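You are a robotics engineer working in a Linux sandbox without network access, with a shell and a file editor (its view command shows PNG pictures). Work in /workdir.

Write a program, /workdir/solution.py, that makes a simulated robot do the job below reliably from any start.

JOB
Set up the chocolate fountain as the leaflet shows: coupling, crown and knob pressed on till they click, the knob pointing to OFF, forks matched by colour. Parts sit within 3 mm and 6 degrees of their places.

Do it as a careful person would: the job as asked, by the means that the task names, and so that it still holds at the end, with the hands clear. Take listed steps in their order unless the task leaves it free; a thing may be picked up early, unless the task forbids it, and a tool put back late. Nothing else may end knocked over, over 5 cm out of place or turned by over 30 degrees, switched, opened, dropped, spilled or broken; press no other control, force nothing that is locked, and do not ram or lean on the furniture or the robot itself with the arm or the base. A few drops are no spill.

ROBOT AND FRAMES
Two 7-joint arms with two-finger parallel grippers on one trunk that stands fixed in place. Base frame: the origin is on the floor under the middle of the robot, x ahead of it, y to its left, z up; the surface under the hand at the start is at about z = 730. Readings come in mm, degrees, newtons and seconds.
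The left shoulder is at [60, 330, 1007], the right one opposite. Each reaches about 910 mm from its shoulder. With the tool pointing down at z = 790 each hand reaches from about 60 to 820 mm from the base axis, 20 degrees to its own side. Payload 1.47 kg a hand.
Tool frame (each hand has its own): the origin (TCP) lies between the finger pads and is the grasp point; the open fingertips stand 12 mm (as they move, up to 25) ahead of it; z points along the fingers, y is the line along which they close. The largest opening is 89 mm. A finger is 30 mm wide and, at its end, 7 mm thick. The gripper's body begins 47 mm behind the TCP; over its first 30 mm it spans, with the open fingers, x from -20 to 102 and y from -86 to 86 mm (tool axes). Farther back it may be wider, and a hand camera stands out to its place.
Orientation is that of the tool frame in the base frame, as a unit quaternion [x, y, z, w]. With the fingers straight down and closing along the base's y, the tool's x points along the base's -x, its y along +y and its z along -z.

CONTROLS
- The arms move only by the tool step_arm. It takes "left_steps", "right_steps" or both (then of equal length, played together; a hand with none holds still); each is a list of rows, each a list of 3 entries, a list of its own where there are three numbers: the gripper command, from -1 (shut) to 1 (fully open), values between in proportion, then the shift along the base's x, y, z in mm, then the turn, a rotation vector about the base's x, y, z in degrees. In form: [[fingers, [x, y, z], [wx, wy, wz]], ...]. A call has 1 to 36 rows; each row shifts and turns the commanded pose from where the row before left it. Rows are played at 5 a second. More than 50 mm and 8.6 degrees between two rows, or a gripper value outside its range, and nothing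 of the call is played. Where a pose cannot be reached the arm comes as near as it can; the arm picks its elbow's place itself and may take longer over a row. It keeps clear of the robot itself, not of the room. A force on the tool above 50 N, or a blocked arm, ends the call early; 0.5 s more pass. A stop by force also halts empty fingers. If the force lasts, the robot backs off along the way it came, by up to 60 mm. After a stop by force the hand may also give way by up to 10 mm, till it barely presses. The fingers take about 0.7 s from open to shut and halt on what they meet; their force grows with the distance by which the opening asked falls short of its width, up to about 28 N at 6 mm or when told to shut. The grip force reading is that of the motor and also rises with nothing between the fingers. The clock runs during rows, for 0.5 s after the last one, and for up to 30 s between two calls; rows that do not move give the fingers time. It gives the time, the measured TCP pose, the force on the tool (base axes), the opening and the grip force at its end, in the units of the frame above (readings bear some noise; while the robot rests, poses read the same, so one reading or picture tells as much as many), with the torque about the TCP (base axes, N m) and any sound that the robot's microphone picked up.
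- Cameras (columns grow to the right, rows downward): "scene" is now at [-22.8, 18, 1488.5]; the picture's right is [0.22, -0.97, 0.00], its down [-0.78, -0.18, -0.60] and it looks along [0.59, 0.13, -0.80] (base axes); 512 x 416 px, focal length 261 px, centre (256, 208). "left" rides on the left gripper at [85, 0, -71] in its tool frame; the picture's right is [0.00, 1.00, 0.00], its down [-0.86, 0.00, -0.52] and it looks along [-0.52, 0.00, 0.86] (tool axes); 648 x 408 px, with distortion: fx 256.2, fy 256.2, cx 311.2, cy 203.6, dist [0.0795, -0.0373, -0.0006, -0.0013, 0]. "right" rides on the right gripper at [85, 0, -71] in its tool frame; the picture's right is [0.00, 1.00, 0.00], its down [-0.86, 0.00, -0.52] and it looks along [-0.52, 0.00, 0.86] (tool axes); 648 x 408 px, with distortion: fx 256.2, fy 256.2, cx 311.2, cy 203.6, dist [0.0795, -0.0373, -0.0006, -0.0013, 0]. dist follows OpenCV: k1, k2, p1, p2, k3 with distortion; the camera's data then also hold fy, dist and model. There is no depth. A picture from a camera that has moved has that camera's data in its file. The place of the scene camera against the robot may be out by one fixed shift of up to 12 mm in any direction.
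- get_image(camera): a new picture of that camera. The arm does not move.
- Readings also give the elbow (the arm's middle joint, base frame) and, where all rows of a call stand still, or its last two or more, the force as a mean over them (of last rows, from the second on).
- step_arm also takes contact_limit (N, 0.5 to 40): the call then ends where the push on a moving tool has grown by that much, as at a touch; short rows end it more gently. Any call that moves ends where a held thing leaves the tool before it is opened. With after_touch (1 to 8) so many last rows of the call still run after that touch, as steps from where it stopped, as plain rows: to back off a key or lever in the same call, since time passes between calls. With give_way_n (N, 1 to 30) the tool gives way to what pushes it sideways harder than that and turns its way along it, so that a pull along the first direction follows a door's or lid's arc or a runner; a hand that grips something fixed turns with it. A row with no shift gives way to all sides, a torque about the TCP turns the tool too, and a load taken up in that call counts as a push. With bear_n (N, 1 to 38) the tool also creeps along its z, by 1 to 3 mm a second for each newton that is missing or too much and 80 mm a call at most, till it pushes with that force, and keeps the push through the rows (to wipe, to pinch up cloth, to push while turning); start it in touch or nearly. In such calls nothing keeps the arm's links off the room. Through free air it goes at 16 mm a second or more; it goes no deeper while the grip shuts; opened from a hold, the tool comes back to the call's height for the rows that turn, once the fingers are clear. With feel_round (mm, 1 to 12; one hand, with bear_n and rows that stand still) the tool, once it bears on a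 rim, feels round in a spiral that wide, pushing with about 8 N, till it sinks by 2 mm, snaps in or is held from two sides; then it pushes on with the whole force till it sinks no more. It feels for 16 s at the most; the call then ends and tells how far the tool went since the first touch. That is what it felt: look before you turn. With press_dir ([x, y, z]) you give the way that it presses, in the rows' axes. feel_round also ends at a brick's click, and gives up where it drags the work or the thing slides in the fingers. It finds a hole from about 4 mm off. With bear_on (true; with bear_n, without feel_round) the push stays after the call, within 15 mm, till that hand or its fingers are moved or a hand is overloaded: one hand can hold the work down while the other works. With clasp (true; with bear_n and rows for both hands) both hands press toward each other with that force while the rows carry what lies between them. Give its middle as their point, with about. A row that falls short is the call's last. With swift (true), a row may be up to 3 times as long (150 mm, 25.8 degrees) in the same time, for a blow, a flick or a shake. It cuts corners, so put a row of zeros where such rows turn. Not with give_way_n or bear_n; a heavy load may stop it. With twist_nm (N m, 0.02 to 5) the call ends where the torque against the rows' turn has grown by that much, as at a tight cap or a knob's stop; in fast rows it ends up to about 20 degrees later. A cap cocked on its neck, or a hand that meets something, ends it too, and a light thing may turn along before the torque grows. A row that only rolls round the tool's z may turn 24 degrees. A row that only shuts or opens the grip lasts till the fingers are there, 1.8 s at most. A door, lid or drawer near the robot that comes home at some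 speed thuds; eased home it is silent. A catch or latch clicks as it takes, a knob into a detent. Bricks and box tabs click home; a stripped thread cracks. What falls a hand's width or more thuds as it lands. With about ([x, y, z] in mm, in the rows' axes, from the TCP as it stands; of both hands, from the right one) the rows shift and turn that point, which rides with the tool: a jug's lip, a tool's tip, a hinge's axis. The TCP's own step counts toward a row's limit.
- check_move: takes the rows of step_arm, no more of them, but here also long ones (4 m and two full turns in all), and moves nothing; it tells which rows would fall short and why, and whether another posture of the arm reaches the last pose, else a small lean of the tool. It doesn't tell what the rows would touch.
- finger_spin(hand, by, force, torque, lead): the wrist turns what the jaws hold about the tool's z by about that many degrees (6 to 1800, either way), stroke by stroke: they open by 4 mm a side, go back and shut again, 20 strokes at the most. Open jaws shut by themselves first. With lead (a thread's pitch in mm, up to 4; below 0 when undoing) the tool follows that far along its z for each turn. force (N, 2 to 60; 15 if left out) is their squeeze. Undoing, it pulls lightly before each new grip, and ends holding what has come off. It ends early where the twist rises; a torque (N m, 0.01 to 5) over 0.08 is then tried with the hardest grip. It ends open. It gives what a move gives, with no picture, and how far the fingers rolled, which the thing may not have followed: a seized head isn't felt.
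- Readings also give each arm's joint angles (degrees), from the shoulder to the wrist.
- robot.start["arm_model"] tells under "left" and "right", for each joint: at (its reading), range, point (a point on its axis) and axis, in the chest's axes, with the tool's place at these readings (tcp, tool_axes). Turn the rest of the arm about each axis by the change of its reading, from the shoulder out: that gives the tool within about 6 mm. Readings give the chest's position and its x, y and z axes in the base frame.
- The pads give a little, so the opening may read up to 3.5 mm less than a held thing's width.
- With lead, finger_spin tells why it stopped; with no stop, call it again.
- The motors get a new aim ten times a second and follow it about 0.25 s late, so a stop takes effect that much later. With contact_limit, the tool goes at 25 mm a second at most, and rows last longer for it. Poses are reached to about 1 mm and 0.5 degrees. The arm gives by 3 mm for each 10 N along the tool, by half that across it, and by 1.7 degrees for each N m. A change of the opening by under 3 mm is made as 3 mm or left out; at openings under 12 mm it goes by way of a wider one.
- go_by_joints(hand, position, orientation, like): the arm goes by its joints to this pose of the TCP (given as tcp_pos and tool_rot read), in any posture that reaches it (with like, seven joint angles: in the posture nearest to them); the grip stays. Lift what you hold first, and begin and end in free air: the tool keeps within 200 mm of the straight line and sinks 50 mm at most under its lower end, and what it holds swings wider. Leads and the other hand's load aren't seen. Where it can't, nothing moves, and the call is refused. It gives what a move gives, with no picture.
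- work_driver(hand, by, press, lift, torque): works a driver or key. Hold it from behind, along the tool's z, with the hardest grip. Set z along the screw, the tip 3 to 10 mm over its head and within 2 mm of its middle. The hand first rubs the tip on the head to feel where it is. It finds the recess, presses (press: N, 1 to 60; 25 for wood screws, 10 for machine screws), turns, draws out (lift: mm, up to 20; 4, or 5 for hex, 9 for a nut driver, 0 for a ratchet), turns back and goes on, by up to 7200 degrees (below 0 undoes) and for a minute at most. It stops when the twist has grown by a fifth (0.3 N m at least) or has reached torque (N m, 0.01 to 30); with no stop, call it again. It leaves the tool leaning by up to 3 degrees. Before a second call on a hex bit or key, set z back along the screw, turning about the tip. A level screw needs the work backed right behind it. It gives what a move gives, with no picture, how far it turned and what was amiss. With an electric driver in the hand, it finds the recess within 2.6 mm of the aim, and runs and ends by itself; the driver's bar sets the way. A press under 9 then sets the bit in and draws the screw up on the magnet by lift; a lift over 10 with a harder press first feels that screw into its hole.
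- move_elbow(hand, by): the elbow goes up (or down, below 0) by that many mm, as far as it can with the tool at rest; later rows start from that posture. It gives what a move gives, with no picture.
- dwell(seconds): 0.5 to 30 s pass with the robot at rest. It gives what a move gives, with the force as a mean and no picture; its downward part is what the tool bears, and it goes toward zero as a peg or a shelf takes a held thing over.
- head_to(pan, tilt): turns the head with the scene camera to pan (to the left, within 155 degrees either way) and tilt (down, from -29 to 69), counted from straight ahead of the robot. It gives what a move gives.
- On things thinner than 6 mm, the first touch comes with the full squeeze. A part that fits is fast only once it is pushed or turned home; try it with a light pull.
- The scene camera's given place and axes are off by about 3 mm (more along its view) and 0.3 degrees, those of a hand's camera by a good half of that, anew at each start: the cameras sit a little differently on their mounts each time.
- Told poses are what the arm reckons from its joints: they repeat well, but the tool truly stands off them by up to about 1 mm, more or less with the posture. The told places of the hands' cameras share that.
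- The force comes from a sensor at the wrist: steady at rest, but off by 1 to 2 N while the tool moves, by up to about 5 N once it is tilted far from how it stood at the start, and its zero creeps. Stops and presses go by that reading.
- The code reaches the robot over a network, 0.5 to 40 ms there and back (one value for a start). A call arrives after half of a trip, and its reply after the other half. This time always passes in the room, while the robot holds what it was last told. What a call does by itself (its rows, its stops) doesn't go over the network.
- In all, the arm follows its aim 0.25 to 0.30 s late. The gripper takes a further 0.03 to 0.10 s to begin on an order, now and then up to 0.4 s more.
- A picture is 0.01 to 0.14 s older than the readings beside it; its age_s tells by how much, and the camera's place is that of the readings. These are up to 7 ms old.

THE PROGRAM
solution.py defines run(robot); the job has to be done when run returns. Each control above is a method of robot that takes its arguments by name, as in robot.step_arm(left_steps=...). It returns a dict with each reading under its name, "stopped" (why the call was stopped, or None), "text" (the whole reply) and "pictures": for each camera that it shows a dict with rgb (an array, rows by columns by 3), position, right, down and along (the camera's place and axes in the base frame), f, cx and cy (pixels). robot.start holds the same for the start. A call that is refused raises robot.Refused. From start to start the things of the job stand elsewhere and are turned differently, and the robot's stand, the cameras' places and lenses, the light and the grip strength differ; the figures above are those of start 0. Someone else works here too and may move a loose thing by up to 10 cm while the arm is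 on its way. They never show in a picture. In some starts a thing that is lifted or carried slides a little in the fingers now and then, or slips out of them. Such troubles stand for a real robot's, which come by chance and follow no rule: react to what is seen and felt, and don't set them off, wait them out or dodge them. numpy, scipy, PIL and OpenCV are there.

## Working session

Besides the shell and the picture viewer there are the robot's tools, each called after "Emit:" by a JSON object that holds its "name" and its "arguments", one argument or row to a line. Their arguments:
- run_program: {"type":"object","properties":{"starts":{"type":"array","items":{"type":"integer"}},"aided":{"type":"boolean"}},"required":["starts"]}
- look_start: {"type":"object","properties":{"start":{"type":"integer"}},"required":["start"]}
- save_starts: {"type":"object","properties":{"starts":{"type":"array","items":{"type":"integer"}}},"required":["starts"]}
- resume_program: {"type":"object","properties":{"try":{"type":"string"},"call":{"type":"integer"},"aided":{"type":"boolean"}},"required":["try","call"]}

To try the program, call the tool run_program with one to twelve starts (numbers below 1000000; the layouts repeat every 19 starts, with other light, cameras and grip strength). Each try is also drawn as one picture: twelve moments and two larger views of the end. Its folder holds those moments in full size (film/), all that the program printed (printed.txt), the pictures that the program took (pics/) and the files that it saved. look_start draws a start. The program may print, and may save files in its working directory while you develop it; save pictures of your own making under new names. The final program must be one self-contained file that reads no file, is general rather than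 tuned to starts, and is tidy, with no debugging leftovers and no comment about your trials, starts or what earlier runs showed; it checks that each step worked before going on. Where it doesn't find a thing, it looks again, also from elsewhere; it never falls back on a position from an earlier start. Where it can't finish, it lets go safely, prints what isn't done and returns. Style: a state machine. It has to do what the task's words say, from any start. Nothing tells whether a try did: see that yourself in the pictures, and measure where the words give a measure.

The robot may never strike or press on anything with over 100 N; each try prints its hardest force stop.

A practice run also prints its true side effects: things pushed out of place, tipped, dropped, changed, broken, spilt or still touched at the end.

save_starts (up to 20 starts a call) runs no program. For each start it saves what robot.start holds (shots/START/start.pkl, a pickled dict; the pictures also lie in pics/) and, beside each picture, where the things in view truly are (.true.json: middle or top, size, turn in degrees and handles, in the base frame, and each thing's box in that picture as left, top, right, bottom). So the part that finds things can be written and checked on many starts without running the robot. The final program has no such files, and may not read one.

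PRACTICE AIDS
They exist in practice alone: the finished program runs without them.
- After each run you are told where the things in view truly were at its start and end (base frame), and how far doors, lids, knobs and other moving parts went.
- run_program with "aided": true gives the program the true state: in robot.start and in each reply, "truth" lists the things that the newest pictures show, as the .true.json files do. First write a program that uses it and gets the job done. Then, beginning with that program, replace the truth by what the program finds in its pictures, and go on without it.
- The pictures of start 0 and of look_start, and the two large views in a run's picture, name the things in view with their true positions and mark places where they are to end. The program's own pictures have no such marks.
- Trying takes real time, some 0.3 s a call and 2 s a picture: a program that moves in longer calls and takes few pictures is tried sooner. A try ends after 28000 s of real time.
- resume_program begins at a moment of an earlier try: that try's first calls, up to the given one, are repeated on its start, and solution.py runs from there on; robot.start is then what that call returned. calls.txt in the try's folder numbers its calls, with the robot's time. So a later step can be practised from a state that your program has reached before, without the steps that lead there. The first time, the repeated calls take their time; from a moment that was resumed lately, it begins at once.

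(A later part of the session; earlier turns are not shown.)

```bash
cd /workdir && cat src/c_table.py src/e_plan.py
```

```text
# ---------------------------------------------------------------- what stands on the table

def perched(shape, pose, others):
    """Whether a tipped shape seems to lie on other things, where a gleam can pass for it."""
    places = pose(shape.middle) + corners(*[[-0.6, 0, 0.6]] * 2, [0]) * shape.radius
    return pose.tilt > 10 and any(other.tops(at, places).max() > TABLE + 25 for other, at in others if other is not FORK_BOARD)


class Table:
    """What is known of the table: its bare wood, the base, the boards and the parts."""

    AREA = ((150, -750), (1000, 850))
    CERTAIN, PLAIN, SURE, PROBABLE, LIKELY = 0.6, 0.45, 0.4, 0.3, 0.15

    def __init__(self):
        self.parts = parts_of_leaflet()
        self.base, self.boards = None, []
        self.doubtful = False    # whether things may have been pushed about since the last survey
        low, high = self.AREA
        x, y = np.meshgrid(np.arange(low[0], high[0], GRID), np.arange(low[1], high[1], GRID), indexing="ij")
        self.grid = np.dstack([x, y, np.full(x.shape, TABLE)])
        self.top = np.ones(x.shape, bool)

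    def fixtures(self):
        return [(BASE, self.base), *self.boards]

    def things(self, without=None):
        """Shapes and poses of all that is known, except one part."""
        return self.fixtures() + [(part.shape, part.pose) for part in self.parts if part.pose and part is not without]

    @cached_property
    def leaflet(self):
        """The pose of the leaflet, which leans back behind the boards."""
        return Pose(np.mean([pose.p for _, pose in self.boards], axis=0) + [170, 0, 0], pitch(35))

    def obstacles(self, without=None):
        return self.things(without) + [(LEAFLET, self.leaflet)]

    def waiting(self):
        """The parts that aren't on yet and whose seat is free, in the leaflet's order."""
        return [part for part in self.parts if not part.placed and all(other.host is not part for other in self.parts)]

    def floor(self, places):
        """The level of the table, board or base plate under each place."""
        levels = np.full(places.shape[:-1], TABLE)
        for shape, pose in self.fixtures():
            slab = shape.members[0][0]
            over = np.all(np.abs(pose.local(places) - slab.middle)[..., :2] < slab.half[:2], axis=-1)
            levels[over] = TABLE + slab.high[2]
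        return levels

    def inland(self, margin):
        """For each place of the grid, whether the table goes on this far all round it."""
        return box_sum(~self.top, margin) == 0

    def find_fixtures(self, pictures):
        """Finds the base and the boards, and where there is wood; tells whether all were found."""
        rating, base = find_base(pictures)
        if rating < 0.3:
            return False
        found = [(BASE, base)]
        for shape in (FORK_BOARD, TIER_BOARD):
            _, board = best(*((rating + forks_over(pose, pictures) * (shape is FORK_BOARD), pose)
                              for rating, pose in find_board(shape, pictures, self.AREA)
                              if rating > 0.3 and all(np.linalg.norm(pose.p - other.p) > 220 for _, other in found)))
            if not board:
                return False
            found.append((shape, board))
        self.base, self.boards = base, found[1:]
        self.match_forks(pictures)
        bare = (plan_view(pictures, "wood", self.grid + 5 * UP)[0] < 0.5).astype(np.uint8)
        self.top = cv2.morphologyEx(bare, cv2.MORPH_OPEN, np.ones((int(125 / GRID) | 1,) * 2)) == 0
        self.top |= box_sum(self.floor(self.grid) > TABLE, 30) > 0.5
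        self.top &= (np.abs(self.grid - self.leaflet.p - [150, 0, 0])[..., :2] > [150, 225]).any(-1)
        return True

    def riders(self):
        """The shapes of the parts that are on, and their places in the base's frame."""
        return [(part.shape, self.base.local(part.pose.p)) for part in self.parts if part.placed]

    def base_near(self, guess, pictures, more):
        """The rating and pose of the base as it best fits pictures in which more things stand in front of it."""
        others = more + [(shape, guess @ Pose(place)) for shape, place in self.riders()]
        pose = fit(BASE, guess, pictures, (4, 4, 1.5, 0.1, 0.1, 2), others=others)
        return edge_support(BASE, pose, pictures, others), pose

    def refit_base(self, pictures, more):
        """Measures the base anew, looking further if it isn't certainly there; tells whether it has stayed."""
        old = self.base
        rating, base = self.base_near(old, pictures, more)
        if rating < self.CERTAIN:
            whole = Group((BASE, (0, 0, 0)), *self.riders())
            nearest = min(pictures, key=lambda picture: np.linalg.norm(picture.eye - old.p))
            rivals = [self.base_near(guess, pictures, more) for guess in moved_poses(whole, old, nearest, more, 3)]
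            rating, base = best((rating, base), *(rival for rival in rivals if rival[0] > 1.2 * rating))
        if rating > self.PROBABLE:
            self.base = base
        for part in self.parts:
            if part.placed:
                part.pose = self.base @ old.inverse() @ part.pose
        stayed = rating > self.PROBABLE and np.linalg.norm(base.p - old.p) < 8
        self.doubtful |= not stayed
        return stayed

    def review(self, pictures, without):
        """Measures the base and the boards anew and forgets the loose parts, except one, that have left their places."""
        self.refit_base(pictures, [])
        for k, (shape, old) in enumerate(self.boards):
            rivals = find_board(shape, pictures, (old.p - 120, old.p + 120))
            self.boards[k] = shape, best((1.2 * edge_support(shape, old, pictures), old), *rivals)[1]
        for part in self.parts:
            if part.pose and not part.placed and part is not without:
                rating, pose = self.match(part, part.pose, pictures)
                part.pose = pose if rating > self.PROBABLE else None
        self.doubtful = False

    def on_seat(self, part, goal, picture):
        """The rating and pose of a part that sits at its goal or has stopped on the way down to it."""
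        others, matches = self.things(part), []
        for height in np.linspace(0, part.travel, 3) if part.press else [0]:
            pose = fit(part.shape, goal.shifted(UP * height), [picture], (4, 4, 1.5, 3, 3, 0.01), others=others)
            matches.append((likeness(part, pose, [picture], others) * (0.85 if height else 1), pose))
        return best(*matches)

    def match_forks(self, pictures):
        """Gives each fork the tube whose ring has its colour."""
        ring = np.array([yaw(a)[0] for a in range(0, 360, 30)]) * 7.5
        rings = self.base(np.array([ring + (*tube, 70) for tube in TUBES]))
        shares = np.array([plan_view(pictures, colour, rings)[0].mean(1) for colour in FORK_COLOURS])
        order = max(permutations(range(len(TUBES))), key=lambda order: shares[range(len(order)), order].sum())
        for part in self.parts:
            if part.shape is FORK:
                part.seat = (*TUBES[order[FORK_COLOURS.index(part.colour)]], 20)

    def tops(self, without):
        """The level of the highest thing over each place of the grid; a fork stands in its rack, not on it."""
        tops = self.floor(self.grid)
        for shape, pose in self.things(without):
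            if shape not in (FORK_BOARD, TIER_BOARD, FORK):
                near = np.linalg.norm((self.grid - pose(shape.middle))[..., :2], axis=-1) < shape.reach
                tops[near] = np.maximum(tops[near], shape.tops(pose, self.grid[near]))
        return tops

    def free_spots(self, part):
        """Level places with room all round, those nearest to the middle of the robot's reach first."""
        ground = self.grid[::6, ::6][self.inland(90)[::6, ::6]]
        around = self.floor(ground[:, None] + corners(*[[-1, 0, 1]] * 2, [0]) * (part.shape.reach + 12))
        ground[:, 2] = around.max(1)
        off_peg = np.linalg.norm(ground - self.boards[1][1](PEG), axis=1) > part.shape.reach + 15
        ground = ground[(np.ptp(around, axis=1) == 0) & off_peg]
        room = np.min([shape.distance(pose.local(ground + 25 * UP)) for shape, pose in self.obstacles(part)
                       if shape is not TIER_BOARD], axis=0)
        rating = np.minimum(room - part.shape.reach, 70) - np.linalg.norm(ground[:, :2] - (460, part.pose.p[1] / 2), axis=1) / 5
        return ground[peaks((rating + 1000) * (room > part.shape.reach + 15), ground, 90, 4)]

    def search(self, part, pictures, where):
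        """The rating and pose of the best match for a part that rests over the marked places of the grid."""
        shape, tops = part.shape, self.tops(part)
        coloured = np.zeros(tops.shape, bool)
        for rise in (min(shape.radius, shape.height / 2), shape.height - 3):
            colour, seen = plan_view(pictures, part.colour, self.grid * [1, 1, 0] + (tops + rise)[..., None] * UP)
            coloured |= box_sum(colour, 0.7 * shape.radius) > 0.25 * box_sum(seen, 0.7 * shape.radius) + 0.1
        poses = resting_poses(shape, tops, np.argwhere(where & coloured & self.top))
        poses[:, :2] = poses[:, :2] * GRID + self.AREA[0]
        guesses = Finder(part, pictures, self.things(part)).likeliest(poses, 5)
        return best(*(self.match(part, guess, pictures) for guess in guesses))

    def around(self, place, radius):
        return np.linalg.norm((self.grid - place)[..., :2], axis=-1) < radius

    def untried(self, part):
        """All places but those where the last close looks didn't show the part."""
        return ~np.any([~self.top, *(self.around(ghost, 20) for ghost in part.ghosts[-2:])], axis=0)

    def possible(self, part, pose):
        """1, or less for a pose at which a part would stick in what it rests on; a cup may stand in a well."""
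        points = pose(part.shape.rims[0])
        sunk = (self.floor(points[:, None] + corners([-9, 9], [-9, 9], [0])).min(1) - points[:, 2]).max()
        return 1.0 if part.shape is CUP else 1 - 0.4 * ramp(sunk, 2.5, 5)

    def match(self, part, guess, pictures):
        """The rating and pose of the part as it best fits the pictures near a guess."""
        middle = guess(part.shape.middle)
        others = [(shape, pose) for shape, pose in self.things(part)
                  if np.linalg.norm(pose(shape.middle) - middle) < shape.reach + 150 and shape is not TIER_BOARD]
        pictures = [picture for picture in pictures if picture.shows(guess(part.shape.skin[0][::20])).mean() > 0.4]
        pictures = sorted(pictures, key=lambda picture: np.linalg.norm(picture.eye - middle))[:4]
        feet = middle + corners(*[[-1, 0, 1]] * 2, [0]) * part.shape.radius
        if part.shape is FORK and guess.tilt >= 10:
            guess = along_handle(part, fit(FORK, guess, pictures, FREE, others=others), pictures, others)
            feet = guess(np.outer([0, *HANDLE], UP))
        levels = np.unique(self.floor(feet))
        rating, pose = best(*((bonus * self.possible(part, pose) * likeness(part, pose, pictures, others), pose)
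                              for bonus, pose in settle(part.shape, guess, pictures, others, levels)))
        rating *= 0.5 + 0.5 * surround_support(part.shape, pose, pictures, others)
        return rating * (ramp(rating, 0.3, 0.5) if perched(part.shape, pose, others) else 1), pose

    def recognise(self, part, pictures):
        """The rating and pose of a part in close pictures of where it should be; it may have been moved."""
        place = part.middle
        found = best(self.match(part, part.pose, pictures), self.search(part, pictures, self.around(place, 25)))
        if found[0] > self.SURE:
            return found
        return best(found, self.search(part, pictures, self.around(place, 130) & self.untried(part)))

    def find_parts(self, pictures):
        """Looks for the parts whose place isn't known, the plainest to see first."""
        order = ("basin", "raspberries", "marshmallows", "tier", "fork", "knob", "auger", "crown", "tower", "coupling")
        for part in (part for word in order for part in self.parts if word in part.name and not part.pose):
            bare, untried = self.tops(part) <= TABLE + BOARD_HEIGHT, self.untried(part)
            rating, pose = self.search(part, pictures, untried & bare)
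            if rating < self.SURE:
                rating, pose = best((rating, pose), self.search(part, pictures, untried & ~bare))
            part.pose = pose if rating > self.LIKELY else None


# ---------------------------------------------------------------- planning grasps

PLAY = 12.0                      # how much wider than a part the fingers open round it
HOVER = 25.0                     # how far over the mouth of its seat a part is brought
AZIMUTHS = np.arange(0, 360, 15)


@dataclass
class Grasp:
    tool: Pose                   # in the part's frame
    width: float
    cost: float
    short: float = 0.0           # how far above its place the part has to be let go


@dataclass
class Plan:
    arm: Arm
    grasp: Grasp
    goal: Pose
    cost: float
    relay: bool = False          # whether the goal is only a place to take the part anew from


def pad_cover(tool, width, low, high, doubt):
    """How many mm of the part's axis, between two levels, lie well within the pads if it is off by the doubt."""
    axis = corners([-doubt, doubt], [0], np.arange(low + 0.5, high)).reshape(2, -1, 3)
    x, _, z = np.moveaxis(tool.local(axis), -1, 0)
    over = np.abs(np.dstack([x, z - fingertip(width) + 18.5])) - [11, 14.5]
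    inside = 4 - np.linalg.norm(np.maximum(over, 0), axis=-1) - np.minimum(over.max(-1), 0)
    return np.clip(inside / 4, 0, 1).sum(1).min()


def pad_corners(R, width):
    """The centres of the fingertips' rounded corners, from the TCP."""
    return corners([-11, 11], [0], [fingertip(width) - 4]) @ R.T


def upright_tools(low, high, width):
    """Tool poses from above, with the pads as well centred on the band as they can be."""
    for lean in (-35, -20, -10, 0, 10, 20, 30, 37, 45, 52):
        R = tool_axes(0, lean)
        ends, offsets = pad_corners(R, width), np.arange(-24, 24, 1.5)
        for bottom in np.arange(low - 6, high - 5, max((high - low) / 6, 1.5)):
            tools = [Pose([x, 0, bottom + 4 - ends[:, 2].min()], R) for x in offsets]
            covers = np.array([pad_cover(tool, width, low, high, 2.5) for tool in tools])
            k = np.argmax(covers - 1e-3 * np.abs(offsets + ends[:, 0].mean()))
            yield tools[k], lean, covers[k], 0.0


def sideways_tools(low, high, width):
    """Tool poses from the side, with the fingertips past the axis but short of the far side, or well past a wire."""
    thin = width < 9
    pasts = (11, 7, 3.5) if thin else np.arange(min(width / 2 - 2.2, 15), 2, -max(width / 8, 2.5))[:3]
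    for lean in (-60, -50, 50, 55, 60, 70, 80, 95, 110, 125, 135):
        R = tool_axes(0, lean)
        ends, side = pad_corners(R, width), np.sign(lean)
        for bottom in np.arange(low - 6, high - 5, max((high - low) / 4, 2.4)):
            for past in pasts:
                tool = Pose([side * (past - 4 - (side * ends[:, 0]).max()), 0, bottom + 4 - ends[:, 2].min()], R)
                yield tool, lean, pad_cover(tool, width, low, high, 1) * (past / 22 if thin else 1), max(0.0, 2 - bottom)


def overturned_tools(low, high, width):
    """Tool poses for a part that is upside down: from the side, or from above as if it were upright."""
    yield from sideways_tools(low, high, width)
    over = Pose(UP * (low + high), pitch(180))
    for tool, lean, *rest in upright_tools(low, high, width):
        yield over @ tool, lean, *rest


@cache
def grasps_for(part, tools):
    """The ways to hold a part between the pads, the firmest first; the closing line is across its axis."""
    grasps, itself = [], [(part.shape, Pose())]
    for low, high, width in part.bands:
        for tool, lean, cover, short in tools(low, high, width):
            gaps = [clearance(*placed_balls([tool], rows), itself, -np.inf)[0]
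                    for rows in (finger_balls(width + 2), finger_balls(width + PLAY), BODY)]
            if cover >= 2 and gaps[0] > 0.3 and gaps[1] > 0.8 and gaps[2] > 4:
                awkward = min(((lean - 28) / 25) ** 2, 7) + short / 4
                grasps.append(Grasp(tool, width, 12 / cover + awkward, short))
    return sorted(grasps, key=lambda grasp: grasp.cost)


def way_out(tool):
    """The direction nearest to straight up in which open fingers leave a part."""
    return unit(UP - tool.R[:, 1] * tool.R[2, 1])


def stay_costs(arm, tools, openings, rise, things):
    """For each pose, what it costs to come down to it from this far up and to work the fingers there."""
    costs = arm.strain(tools)
    costs = np.maximum(costs, arm.strain([tool.shifted(UP * rise) for tool in tools]))
    fingers = np.vstack([finger_balls(opening) for opening in openings])
    for height in (0, 15, 40, 75):
        left = np.flatnonzero(np.isfinite(costs))
        if len(left):
            poses = [tools[k].shifted(way_out(tools[k]) * height) for k in left]
            near, far = clearance(*placed_balls(poses, fingers), things), clearance(*arm.body_balls(poses), things)
            cost = 1.5 * ramp(near, 6, 1) ** 2 + 2 * ramp(far, 25, 4) ** 2
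            costs[left] += np.where((near > 1) & (far > 4), cost, np.inf)
    return costs


def best_plan(arms, part, pose, goals, things, rise, most_short, limit=30.0):
    """The cheapest way to take a part from a pose to one of the goals, or None; the first arm is preferred."""
    lying, standing = pose.tilt > LYING, goals[0].tilt < 45
    ways = overturned_tools if pose.tilt > OVERTURNED else sideways_tools if lying else upright_tools
    top = heading(pose.R[2]) + 180 if pose.tilt > 3 else 0
    spins = [Pose(R=yaw(top + a)) for a in AZIMUTHS]
    found = Plan(None, None, None, limit)
    for grasp in grasps_for(part, ways):
        if grasp.cost >= found.cost:
            break
        short = grasp.short * standing
        if short > most_short or standing and grasp.tool.axis[2] > -0.1:
            continue
        openings = (grasp.width, grasp.width + PLAY)
        holds = [hold for hold in (spin @ grasp.tool for spin in spins) if not lying or abs((pose @ hold).R[2, 1]) < 0.55]
        holds = [hold for hold in holds if (pose @ hold).axis[2] < -0.3]
        for rank, arm in enumerate(arms if holds else []):
            picks = rank + stay_costs(arm, [pose @ hold for hold in holds], openings, 90, things)
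            picks += [(pose @ hold).R[2, 1] ** 2 * (12 if lying else 2) for hold in holds]
            usable = [k for k in np.argsort(picks) if grasp.cost + picks[k] < found.cost]
            pairs = [(k, goal) for k in usable[:24 // len(goals) + 2] for goal in goals]
            if pairs:
                tools = [goal.shifted(UP * short) @ holds[k] for k, goal in pairs]
                costs = grasp.cost + stay_costs(arm, tools, openings, rise, things)
                costs += [picks[k] + degrees_apart(pose @ holds[k], tool) / 200 + 12 * tool.R[2, 1] ** 2
                          for (k, _), tool in zip(pairs, tools)]
                if costs.min() < found.cost:
                    k, goal = pairs[costs.argmin()]
                    found = Plan(arm, Grasp(holds[k], grasp.width, grasp.cost, short), goal, costs.min())
    return found if found.arm else None


def relay_plan(arms, part, goals, table):
    """The cheapest way to put a part down so that it can then be taken to one of the goals, or None.

    Where the fingertips reach below a lying part, it is let go a little over the table.
    """
    things, shape, plans = table.obstacles(part), part.shape, []
    stands = [[np.eye(3)]] if shape.height < 6 * shape.radius else []
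    tilts = sorted(shape.lying_tilts, key=lambda tilt: abs(tilt - part.pose.tilt)) if part.pose.tilt > LYING else []
    lies = [[yaw(a) @ pitch(tilt) for a in range(0, 360, 45)] for tilt in tilts]
    for drop, spot in product((0, 9) if lies else [0], table.free_spots(part)):
        for turns in stands + lies:
            for rest in (shape.resting(spot, R, spot[2]) for R in turns):
                second = best_plan(arms, part, rest, goals, things, part.travel + 40, part.most_short, 13)
                spins = [rest.shifted(UP * drop) @ Pose(R=yaw(a)) for a in AZIMUTHS]
                first = second and best_plan(arms, part, part.pose, spins, things, 60, 6)
                if first:
                    plans.append(Plan(first.arm, first.grasp, first.goal, first.cost + second.cost, relay=True))
            if plans:
                return min(plans, key=lambda plan: plan.cost)
    return None


def in_the_way(arms, part, goals, table):
    """The nearest loose part that keeps the hand from taking this one to its place, or None."""
    loose = [other for other in table.parts if other.pose and other is not part and not (other.placed or other.host)]
    fixed = [thing for thing in table.obstacles(part) if all(thing[1] is not other.pose for other in loose)]
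    plan = best_plan(arms, part, part.pose, goals, fixed, part.travel + 40, part.most_short)
    for other in sorted(loose, key=lambda other: np.linalg.norm(other.pose.p - part.pose.p)) if plan else []:
        tools, width = [pose @ plan.grasp.tool for pose in (part.pose, plan.goal)], plan.grasp.width
        if np.isinf(stay_costs(plan.arm, tools, (width, width + PLAY), 0, [(other.shape, other.pose)])).any():
            return other
    return None


def low_route(arm, part, held, goal, then, table):
    """Waypoints that take a held part round the things rather than over them; none if the table has no such way."""
    start, things, load = arm.pose, table.obstacles(part), loaded_balls(part, held, arm.opening)
    inland = table.grid[table.inland(part.shape.radius + 15)][::3, :2]
    gap = np.clip(arm.room([start, goal], things, load).min() - 2, 8, 15)
    aside = unit(np.cross(UP, goal.p - start.p))
    offsets = sorted(product(range(-240, 241, 30), repeat=2), key=lambda pair: np.hypot(*pair))
    for height in max(start.p[2], goal.p[2]) + np.array([0, 12, 24]):
        first, last = (pose.shifted(UP * (height - pose.p[2])) for pose in (start, goal))
        path = arm.level_path(first, last)[1]
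        for early, late in offsets:
            vias = [path[k].shifted(aside * by) for k, by in ((4, early), (12, (early + late) / 2), (19, late))]
            if arm.room(vias, things, load).min() < gap:
                continue
            way = [start, first, *vias, last, goal]
            overhang = max(np.linalg.norm(inland - via(held.p)[:2], axis=1).min() for via in vias)
            if overhang < 10 and arm.room(steps_along(way), things, load).min() >= gap and arm.effort([*way, *then], things) < 6:
                return way
    return []


def press_plan(arms, at_hand, part, things):
    """The arm and the pose in which the fingertips just touch a part's top."""
    level, opening = part.press
    options = []
    for lean in (0, 15, 30, 45):
        for azimuth in AZIMUTHS:
            R = tool_axes(azimuth, lean)
            ends = pad_corners(R, opening)
            lowest = ends[ends[:, 2].argmin()] if lean else ends.mean(0)
            options.append((lean, Pose(part.pose(UP * level) + UP * 4 - lowest, R)))
    plans = [(cost + lean / 10 + 3 * (arm is not at_hand), arm, tool) for arm in arms
             for cost, (lean, tool) in zip(stay_costs(arm, [tool for _, tool in options], [opening], 60, things), options)]
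    cost, arm, tool = min(plans, key=lambda plan: plan[0])
    if not np.isfinite(cost):
        raise OutOfReach("its top can't be reached")
    return arm, tool
```

```bash
cd /workdir && cat src/f_job.py
```

```text
# ---------------------------------------------------------------- the job

class State(Enum):
    SURVEY = auto()
    SEARCH = auto()
    FIND = auto()
    PICK = auto()
    PUT_DOWN = auto()
    CARRY = auto()
    SEAT = auto()
    PRESS = auto()
    DIAL = auto()
    CHECK = auto()
    DONE = auto()


class Job:
    """The state machine. Each state's method does one step, checks it and names the next state."""

    MOST_STEPS, MOST_FAILURES = 260, 14
    OFF = 90                     # where the knob's mark points, from the base's x
    AROUND = np.array([(0, -1), (1, 0), (0, 1), (-1, 0)])
    NUDGES = np.array([np.zeros(3)] * 2 + [1.3 * yaw(a)[0] for a in (180, 60, 300, 120, 240, 0)])

    def __init__(self, robot):
        self.robot = robot
        self.arms = [Arm(robot, "left"), Arm(robot, "right")]
        self.table = Table()
        self.arm = None          # the arm at work; the other one is at home
        self.plan = None
        self.held = None         # the pose of the part in the tool's frame, while it is gripped
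        self.goal = None         # its pose in the base's frame, unless it is only to be put down
        self.origin = None       # where it was taken from
        self.calibrated = False
        self.begin(self.table.parts[0])

    def run(self):
        state = State.SURVEY
        for _ in range(self.MOST_STEPS):
            try:
                state = getattr(self, state.name.lower())()
            except (StepFailed, self.robot.Refused) as failure:
                print(f"{self.part.name}: {failure}")
                state = self.recover(state)
            if state is State.DONE:
                break
        self.finish()

    def begin(self, part, aside=False, host=None):
        """Turns to a part: to put it on, to set it aside, or to leave it in another fork's tube."""
        self.part, self.aside, part.host = part, aside, host
        self.last_seen, self.slipped, self.clicked = part.pose and part.middle, False, False
        self.presses = self.turns = self.failures = 0
        for arm in self.arms:
            arm.shunned.clear()
        return State.FIND

    def next_part(self):
        waiting = self.table.waiting()
        return self.begin(waiting[0]) if waiting else State.DONE

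    def clear_the_way(self):
        """Turns to the loose part that is in the way of this one."""
        other = None if self.aside or self.part.host else in_the_way(self.arms, self.part, self.goals(), self.table)
        hosts = [fork for fork in self.table.waiting() if fork.shape is FORK and fork is not other and not fork.host]
        if not other or other.shape is FORK and not hosts:
            raise StepFailed("no grasp leads to its place")
        return self.begin(other, host=hosts[-1]) if other.shape is FORK else self.begin(other, aside=True)

    # ------------------------------------------------------------ moving about

    def load(self):
        """The balls of the fingers and of what they hold, in the tool's frame."""
        if self.held:
            return loaded_balls(self.part, self.held, self.arm.opening)
        return finger_balls(self.arm.asked)

    def obstacles(self):
        return self.table.obstacles(self.part if self.held else None)

    def travel(self, goal, then=(), more=()):
        """Goes to a pose; a cup, which breaks if it falls far, is kept low where that can be done."""
        if self.held and self.part.shape is CUP and np.linalg.norm((goal.p - self.arm.pose.p)[:2]) > 100:
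            self.arm.follow(low_route(self.arm, self.part, self.held, goal, then, self.table), 32)
        self.arm.travel(goal, [*self.obstacles(), *more], self.load(), then, loaded=bool(self.held))

    def use(self, arm):
        """Sends the arm that has worked so far home if it is another one's turn."""
        if self.arm and self.arm is not arm:
            self.arm.go_home(self.obstacles(), self.load(), [self.arm.home])
        self.arm = arm

    def spread_fingers(self):
        """Has the fingers open wide as the hand goes on; it rises first if they have no room for that."""
        if self.arm.asked < OPEN:
            self.arm.rise(free_to_open(self.arm.pose, UP, self.obstacles()).p[2])
            self.arm.asked = OPEN

    def view(self, place, distance, offset):
        """A picture of a place; the arm at work takes it, unless the other one is much better placed."""
        views = [(*arm.viewpoint(place, distance, offset, self.obstacles()), arm) for arm in self.arms]
        cost, pose, arm = min(views, key=lambda view: view[0] + 4 * (view[2] is not self.arm))
        if not np.isfinite(cost):
            raise OutOfReach("there is no room for the hand")
        self.use(arm)
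        self.spread_fingers()
        self.travel(pose)
        return arm.look()

    def view_of(self, part, offset):
        return self.view(part.middle, part.shape.height / 2 + 165, offset)

    def goals(self):
        turns = [self.OFF] if self.part.name == "knob" else AZIMUTHS
        return [self.table.base @ Pose(self.part.target, yaw(a)) for a in turns]

    def way_of(self, plan):
        """The waypoints of the tool from gripping the part to letting it go."""
        part, grasp = self.part, plan.grasp
        start, end = part.pose @ grasp.tool, plan.goal @ grasp.tool
        hover = end.shifted(UP * (part.lift if plan.relay else part.travel + HOVER))
        load = loaded_balls(part, grasp.tool.inverse(), grasp.width)
        route = plan.arm.route(start.shifted(UP * part.lift), hover, self.table.obstacles(part), load)
        return [start, *route, end.shifted(UP * grasp.short)]

    def choose_plan(self, direct, relay):
        """The cheapest of a few plans, with what the joints make of its whole way counted in; or None."""
        part, things, rated = self.part, self.table.obstacles(self.part), []
        arms = sorted(self.arms, key=lambda arm: arm is not self.arm)
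        while len(rated) < 4:
            plan = direct and best_plan(arms, part, part.pose, self.goals(), things, part.travel + 40, part.most_short)
            plan = plan or relay and relay_plan(arms, part, self.goals(), self.table)
            if not plan:
                break
            way = self.way_of(plan)
            effort = plan.arm.from_home([way[1], *way], things, finger_balls(OPEN))[1]
            rated.append((-plan.cost - effort, plan))
            if effort < 4:
                break
            plan.arm.shunned += [way[0], way[-1]]
        return best(*rated)[1]

    # ------------------------------------------------------------ handling the part

    def holds(self):
        return self.held and self.arm.opening > self.plan.grasp.width - 5

    def near_seat(self, place):
        return np.linalg.norm((place - self.table.base(self.part.target))[:2]) < 25

    def take(self):
        """Comes down over the part, looks once more and grips it."""
        arm, part, grasp = self.plan.arm, self.part, self.plan.grasp
        self.use(arm)
        self.spread_fingers()
        way = self.way_of(self.plan)
        tool, top, out = way[0], part.pose(part.shape.rims[0])[:, 2].max(), way_out(way[0])
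        height = max(top + 16 - tool.p[2] - pad_corners(tool.R, grasp.width)[:, 2].min(), 25)
        above = free_to_open(tool.shifted(out * height), out, self.obstacles())
        self.travel(above, way)
        arm.confirm(way)
        picture, others = arm.look(), self.table.things(part)
        pose = fit(part.shape, part.pose, [picture], (3, 3, 1, 1, 1, 0.01), others=others, axes=np.eye(3))
        rating = likeness(part, pose, [picture], others)
        if np.linalg.norm(pose.p - part.pose.p) > 5 or rating < self.table.LIKELY:
            raise StepFailed("it has moved")
        part.pose, arm.asked = pose, grasp.width + PLAY
        arm.move((pose @ grasp.tool).shifted(above.p - tool.p - 6 * out), pace=2)
        if not arm.feel(pose @ grasp.tool, 6, 4):
            raise StepFailed("the fingers met something")
        arm.grip(0)
        if abs(arm.opening + 1 - grasp.width) > 3.5:
            arm.grip(grasp.width + PLAY)
            if rating < self.table.PLAIN:
                part.lose(part.middle)
            raise StepFailed("the grip is not as wide as the part")
        held = arm.pose.inverse() @ pose
        self.held = held.shifted([0, -held(part.shape.middle)[1], 0])

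    def lift(self):
        """Raises the held part till it is clear of what it stood on or in."""
        part, pose = self.part, self.arm.pose @ self.held
        over_seat = self.table.base(part.target)[2] + part.travel + 15 - pose.p[2]
        self.arm.move(self.arm.pose.shifted(UP * (max(over_seat, 5) if self.near_seat(pose.p) else part.lift)), pace=12)

    def let_go(self):
        """Opens the fingers and draws them up till they are clear of the part."""
        arm = self.arm
        self.part.pose, self.held = arm.pose @ self.held, None
        arm.grip(self.plan.grasp.width + PLAY)
        top = max(pose(shape.rims[0])[:, 2].max() for shape, pose in self.table.things()
                  if isinstance(shape, Lathe) and np.linalg.norm((pose.p - self.part.pose.p)[:2]) < 30)
        arm.rise(top + 45)

    def over_goal(self, height):
        return (self.table.base @ self.goal).shifted(UP * height) @ self.held.inverse()

    def height_left(self):
        return (self.arm.pose @ self.held).p[2] - (self.table.base @ self.goal).p[2]

    def push(self, home, forces):
        """Pushes harder and harder till the part clicks."""
        for force in forces:
            if not self.clicked:
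                self.arm.feel(home.shifted(-UP * (force / 3 + 3)), force, 1.2)
                self.clicked = self.arm.clicked

    def askew(self, pose, picture):
        """By how much the knob's mark misses OFF, or None if it doesn't show; other parts have no direction."""
        if self.part.name != "knob":
            return 0.0
        marked = along_mark(self.part.shape, pose, [picture])
        return marked and wrap(heading(marked.R[:, 0]) - heading(self.table.base.R[:, 0]) - self.OFF)

    def take_aim(self):
        """Measures the part in the fingers and the base in one picture, so that the camera's errors cancel."""
        part, picture = self.part, self.arm.look()
        pose = in_fingers(part.shape, picture.tool @ self.held, picture)
        if part.name == "knob":
            pose = along_mark(part.shape, pose, [picture]) or pose
        self.held = picture.tool.inverse() @ pose
        if not self.table.refit_base([picture], [(part.shape, pose)]):
            raise BaseMoved("the base isn't where it was")

    # ------------------------------------------------------------ the states

    def survey(self):
        """Looks over the whole table and finds the base, the boards and the parts."""
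        self.use(None)
        for arm in self.arms:
            arm.grip(OPEN)
            arm.rise(1070)
        tours = [[looking_at(np.array([x, y, TABLE]), 0, CAMERA_DOWN, 390)
                  for y, rows in zip(columns, ((320, 490, 660), (660, 490, 320))) for x in rows]
                 for columns in ((520, 230), (-330, -60))]
        for arm, tour in zip(self.arms, tours):
            arm.swing_home([*tour, arm.home], [])
        pictures = []
        for arm, tour in zip(self.arms, tours):
            shots = []
            for pose in tour:
                arm.try_move(pose)
                shots.append(arm.shot())
            arm.try_move(arm.home)
            if not self.calibrated:
                arm.calibration = calibrate([Picture(*shot, Calibration()) for shot in shots])
            pictures += [Picture(*shot, arm.calibration) for shot in shots]
        self.calibrated = True
        if self.table.base:
            self.table.review(pictures, self.part)
        elif not self.table.find_fixtures(pictures):
            raise StepFailed("the base or a board isn't in sight")
        self.table.find_parts(pictures)
        if not self.part.pose:
            raise StepFailed("it isn't in sight")
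        return State.FIND

    def search(self):
        """Looks for a lost part round the place where it was last seen."""
        part, table, place = self.part, self.table, self.last_seen * [1, 1, 0] + UP * (TABLE + 20)
        pictures = [self.view(place, 260, offset) for offset in 90 * self.AROUND]
        rating, pose = table.search(part, pictures, table.around(place, 200) & table.untried(part))
        part.pose = pose if rating > table.LIKELY else None
        return State.FIND if part.pose else State.SURVEY

    def find(self):
        """Looks at the next part from close by and plans how to take it."""
        part, table = self.part, self.table
        if not part.pose or table.doubtful:
            return State.SURVEY
        place, upright = part.middle, part.pose.tilt < 10
        plan = self.choose_plan(direct=True, relay=False)
        self.use(plan.arm if plan else self.arm)
        pictures = [self.view_of(part, offset) for offset in (45 * self.AROUND[::2] if upright else 70 * self.AROUND)]
        rating, part.pose = table.recognise(part, pictures)
        moved = part.pose and np.linalg.norm(part.middle - place) > 30
        if rating < (table.LIKELY if moved else table.PROBABLE * 0.9 ** min(self.failures, 4)):
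            part.lose(place)
            raise StepFailed("it isn't where it was")
        if moved or upright and part.pose.tilt >= 10:
            return State.FIND
        self.last_seen = part.middle if rating > table.SURE or self.last_seen is None else self.last_seen
        turned = along_mark(part.shape, part.pose, pictures) if part.name == "knob" else part.pose
        part.pose = turned or part.pose
        self.plan = self.choose_plan(direct=turned and not self.aside, relay=True)
        if not self.plan:
            return self.clear_the_way()
        self.goal = None if self.plan.relay else table.base.inverse() @ self.plan.goal
        return State.PICK

    def pick(self):
        """Grips the part and lifts it."""
        self.take()
        self.origin, self.slipped, self.presses = self.part.pose, False, 0
        self.lift()
        return State.CARRY if self.goal else State.PUT_DOWN

    def put_down(self):
        """Sets the part down where the plan says, to take it anew from there."""
        tool = self.plan.goal @ self.held.inverse()
        self.travel(tool.shifted(UP * self.part.lift), [tool])
        self.arm.feel(tool.shifted(UP * (self.plan.grasp.short - 3)), 4, 2)
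        if not self.holds():
            raise StepFailed("it slipped")
        if self.arm.pose.p[2] - tool.p[2] > 15:
            raise StepFailed("it caught on the way down")
        self.let_go()
        return self.next_part() if self.aside else State.FIND

    def carry(self):
        """Brings the part over its place; beside it, where the seat shows better, it takes aim for a first time."""
        part, arm = self.part, self.arm
        hover, seated = self.over_goal(part.travel + HOVER), self.over_goal(self.plan.grasp.short)
        back = -unit(hover.R[:, 0] * [1, 1, 0])
        options = corners(np.array([0, 25, 50, -25]), [0], [0] if part.shape is CUP else np.arange(0, 120, 15))
        poses = [hover.shifted(back * (part.shape.radius + 25 + by) + UP * up) for by, _, up in options]
        leeway = [] if part.shape is CUP else [(LEEWAY, self.table.base)]
        cost, beside = arm.roomiest(poses, np.abs(options) @ [1 / 15, 0, 1 / 30], self.obstacles() + leeway, self.load(), 15)
        if np.isfinite(cost):
            with suppress(OutOfReach, BaseMoved):
                self.travel(beside, [hover, seated], leeway)
                self.take_aim()
        self.travel(self.over_goal(part.travel + HOVER), [self.over_goal(self.plan.grasp.short)])
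        self.take_aim()
        return State.SEAT

    def seat(self):
        """Lowers the part onto its seat, presses it home if it clicks, and lets go."""
        arm, part, short = self.arm, self.part, self.plan.grasp.short
        height, force = part.travel + HOVER - 5, 4
        for nudge in self.NUDGES * (1 + self.failures % 2):
            arm.move(self.over_goal(height).shifted(nudge), pace=8)
            arm.feel(self.over_goal(short - 3 - (force + part.drag) / 3).shifted(nudge), force + part.drag, 1.6)
            self.clicked = bool(part.press) and arm.clicked
            if not self.holds():
                raise StepFailed("it slipped")
            if self.clicked or self.height_left() < part.most_left:
                break
            height, force = self.height_left() + 5, 8
            arm.move(arm.pose.shifted(UP * 5))
            self.take_aim()
        else:
            raise StepFailed("it caught on the way down")
        if part.press and not short:
            self.push(self.over_goal(0), (12, 15, 18, 21, 24))
        self.let_go()
        return State.PRESS if part.press and short and not self.clicked else State.CHECK

    def press(self):
        """Pushes the part home with the fingertips."""
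        part = self.part
        part.pose = self.table.base @ self.goal
        arm, tool = press_plan(self.arms, self.arm, part, self.table.obstacles(part))
        self.use(arm)
        arm.grip(part.press[1])
        self.travel(tool.shifted(UP * (part.travel + 8)), [tool])
        self.presses += 1
        self.push(tool, (14, 22, 30, 38))
        arm.rise(tool.p[2] + 30)
        return State.CHECK

    def dial(self):
        """Grips the knob where it sits and turns its mark to OFF."""
        self.turns += 1
        if self.turns > 3:
            raise StepFailed("it won't turn to OFF")
        self.take()
        pose, goal = self.part.pose, self.table.base @ self.goal
        self.arm.move(self.arm.pose.turned(yaw(wrap(heading(goal.R[:, 0]) - heading(pose.R[:, 0]))), pose.p))
        self.let_go()
        return State.CHECK

    def check(self):
        """Looks whether the part sits at its place; one that has slipped has to show more plainly."""
        part, table = self.part, self.table
        part.pose = table.base @ self.goal
        for offset in -45 * self.AROUND[::2]:
            picture = self.view_of(part, offset)
            table.refit_base([picture], [(part.shape, table.base @ self.goal)])
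            goal = table.base @ self.goal
            rating, pose = table.on_seat(part, goal, picture)
            off = pose(part.shape.middle) - goal(part.shape.middle)
            seen = rating > (table.PLAIN if self.slipped else table.PROBABLE)
            centred = seen and np.linalg.norm(off[:2]) < part.most_off and pose.tilt < 6
            askew = self.askew(pose, picture)
            if self.clicked and askew and abs(askew) > 3 + min(self.turns, 2):
                part.pose = goal @ Pose(R=yaw(askew))
                return State.DIAL
            if self.clicked or centred and abs(off[2]) < 4 and not part.press:
                part.pose, part.placed = goal, not part.host
                return self.next_part()
            if centred and part.press and self.presses < 3 and askew is not None and abs(askew) < 5:
                return State.PRESS
        self.last_seen, part.pose = goal.p, pose if rating > table.PLAIN else None
        raise StepFailed("it doesn't sit at its place")

    def recover(self, failed):
        """Backs off after a failed step and names the state to go on with."""
        part, arm = self.part, self.arm
        self.failures += 1
        if self.failures >= self.MOST_FAILURES:
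            return State.DONE
        if not arm:
            return State.SURVEY
        self.table.doubtful |= self.failures % 3 == 0 or failed is State.CARRY and bool(self.holds())
        if arm.crashed and not self.holds():
            print(f"{part.name}: it has fallen and broken")
            return State.DONE
        try:
            if self.holds() and self.clicked:
                self.let_go()
            elif self.holds():
                self.lift()
                if self.goal and failed is not State.CARRY and self.failures % 3:
                    return State.CARRY
                self.goal, self.plan.goal = None, self.origin
                return State.PUT_DOWN
            else:
                if self.held:
                    self.last_seen, self.slipped = (arm.pose @ self.held).p, True
                    self.held = part.pose = None
                arm.rise(arm.pose.p[2] + 40)
        except (StepFailed, self.robot.Refused):
            return self.recover(failed)
        if self.clicked or self.goal and failed in (State.CARRY, State.SEAT, State.PRESS) and self.near_seat(self.last_seen):
            return State.CHECK
        if part.pose:
            return State.FIND
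        return State.SURVEY if self.last_seen is None or failed is not State.SURVEY and len(part.ghosts) % 2 else State.SEARCH

    def finish(self):
        """Sets down what the hand still holds, clears the hands and tells what isn't done."""
        with suppress(StepFailed, self.robot.Refused):
            if self.holds():
                self.plan.goal = self.origin
                self.put_down()
        with suppress(StepFailed, self.robot.Refused):
            if self.holds():
                self.arm.feel(self.arm.pose.shifted(-UP * 300), 4, 4)
                self.let_go()
        with suppress(StepFailed, self.robot.Refused):
            self.held = None
            self.use(None)
        left = [part.name for part in self.table.parts if not part.placed]
        print("Not done: " + ", ".join(left) if left else "The fountain is set up.")


def run(robot):
    Job(robot).run()
```

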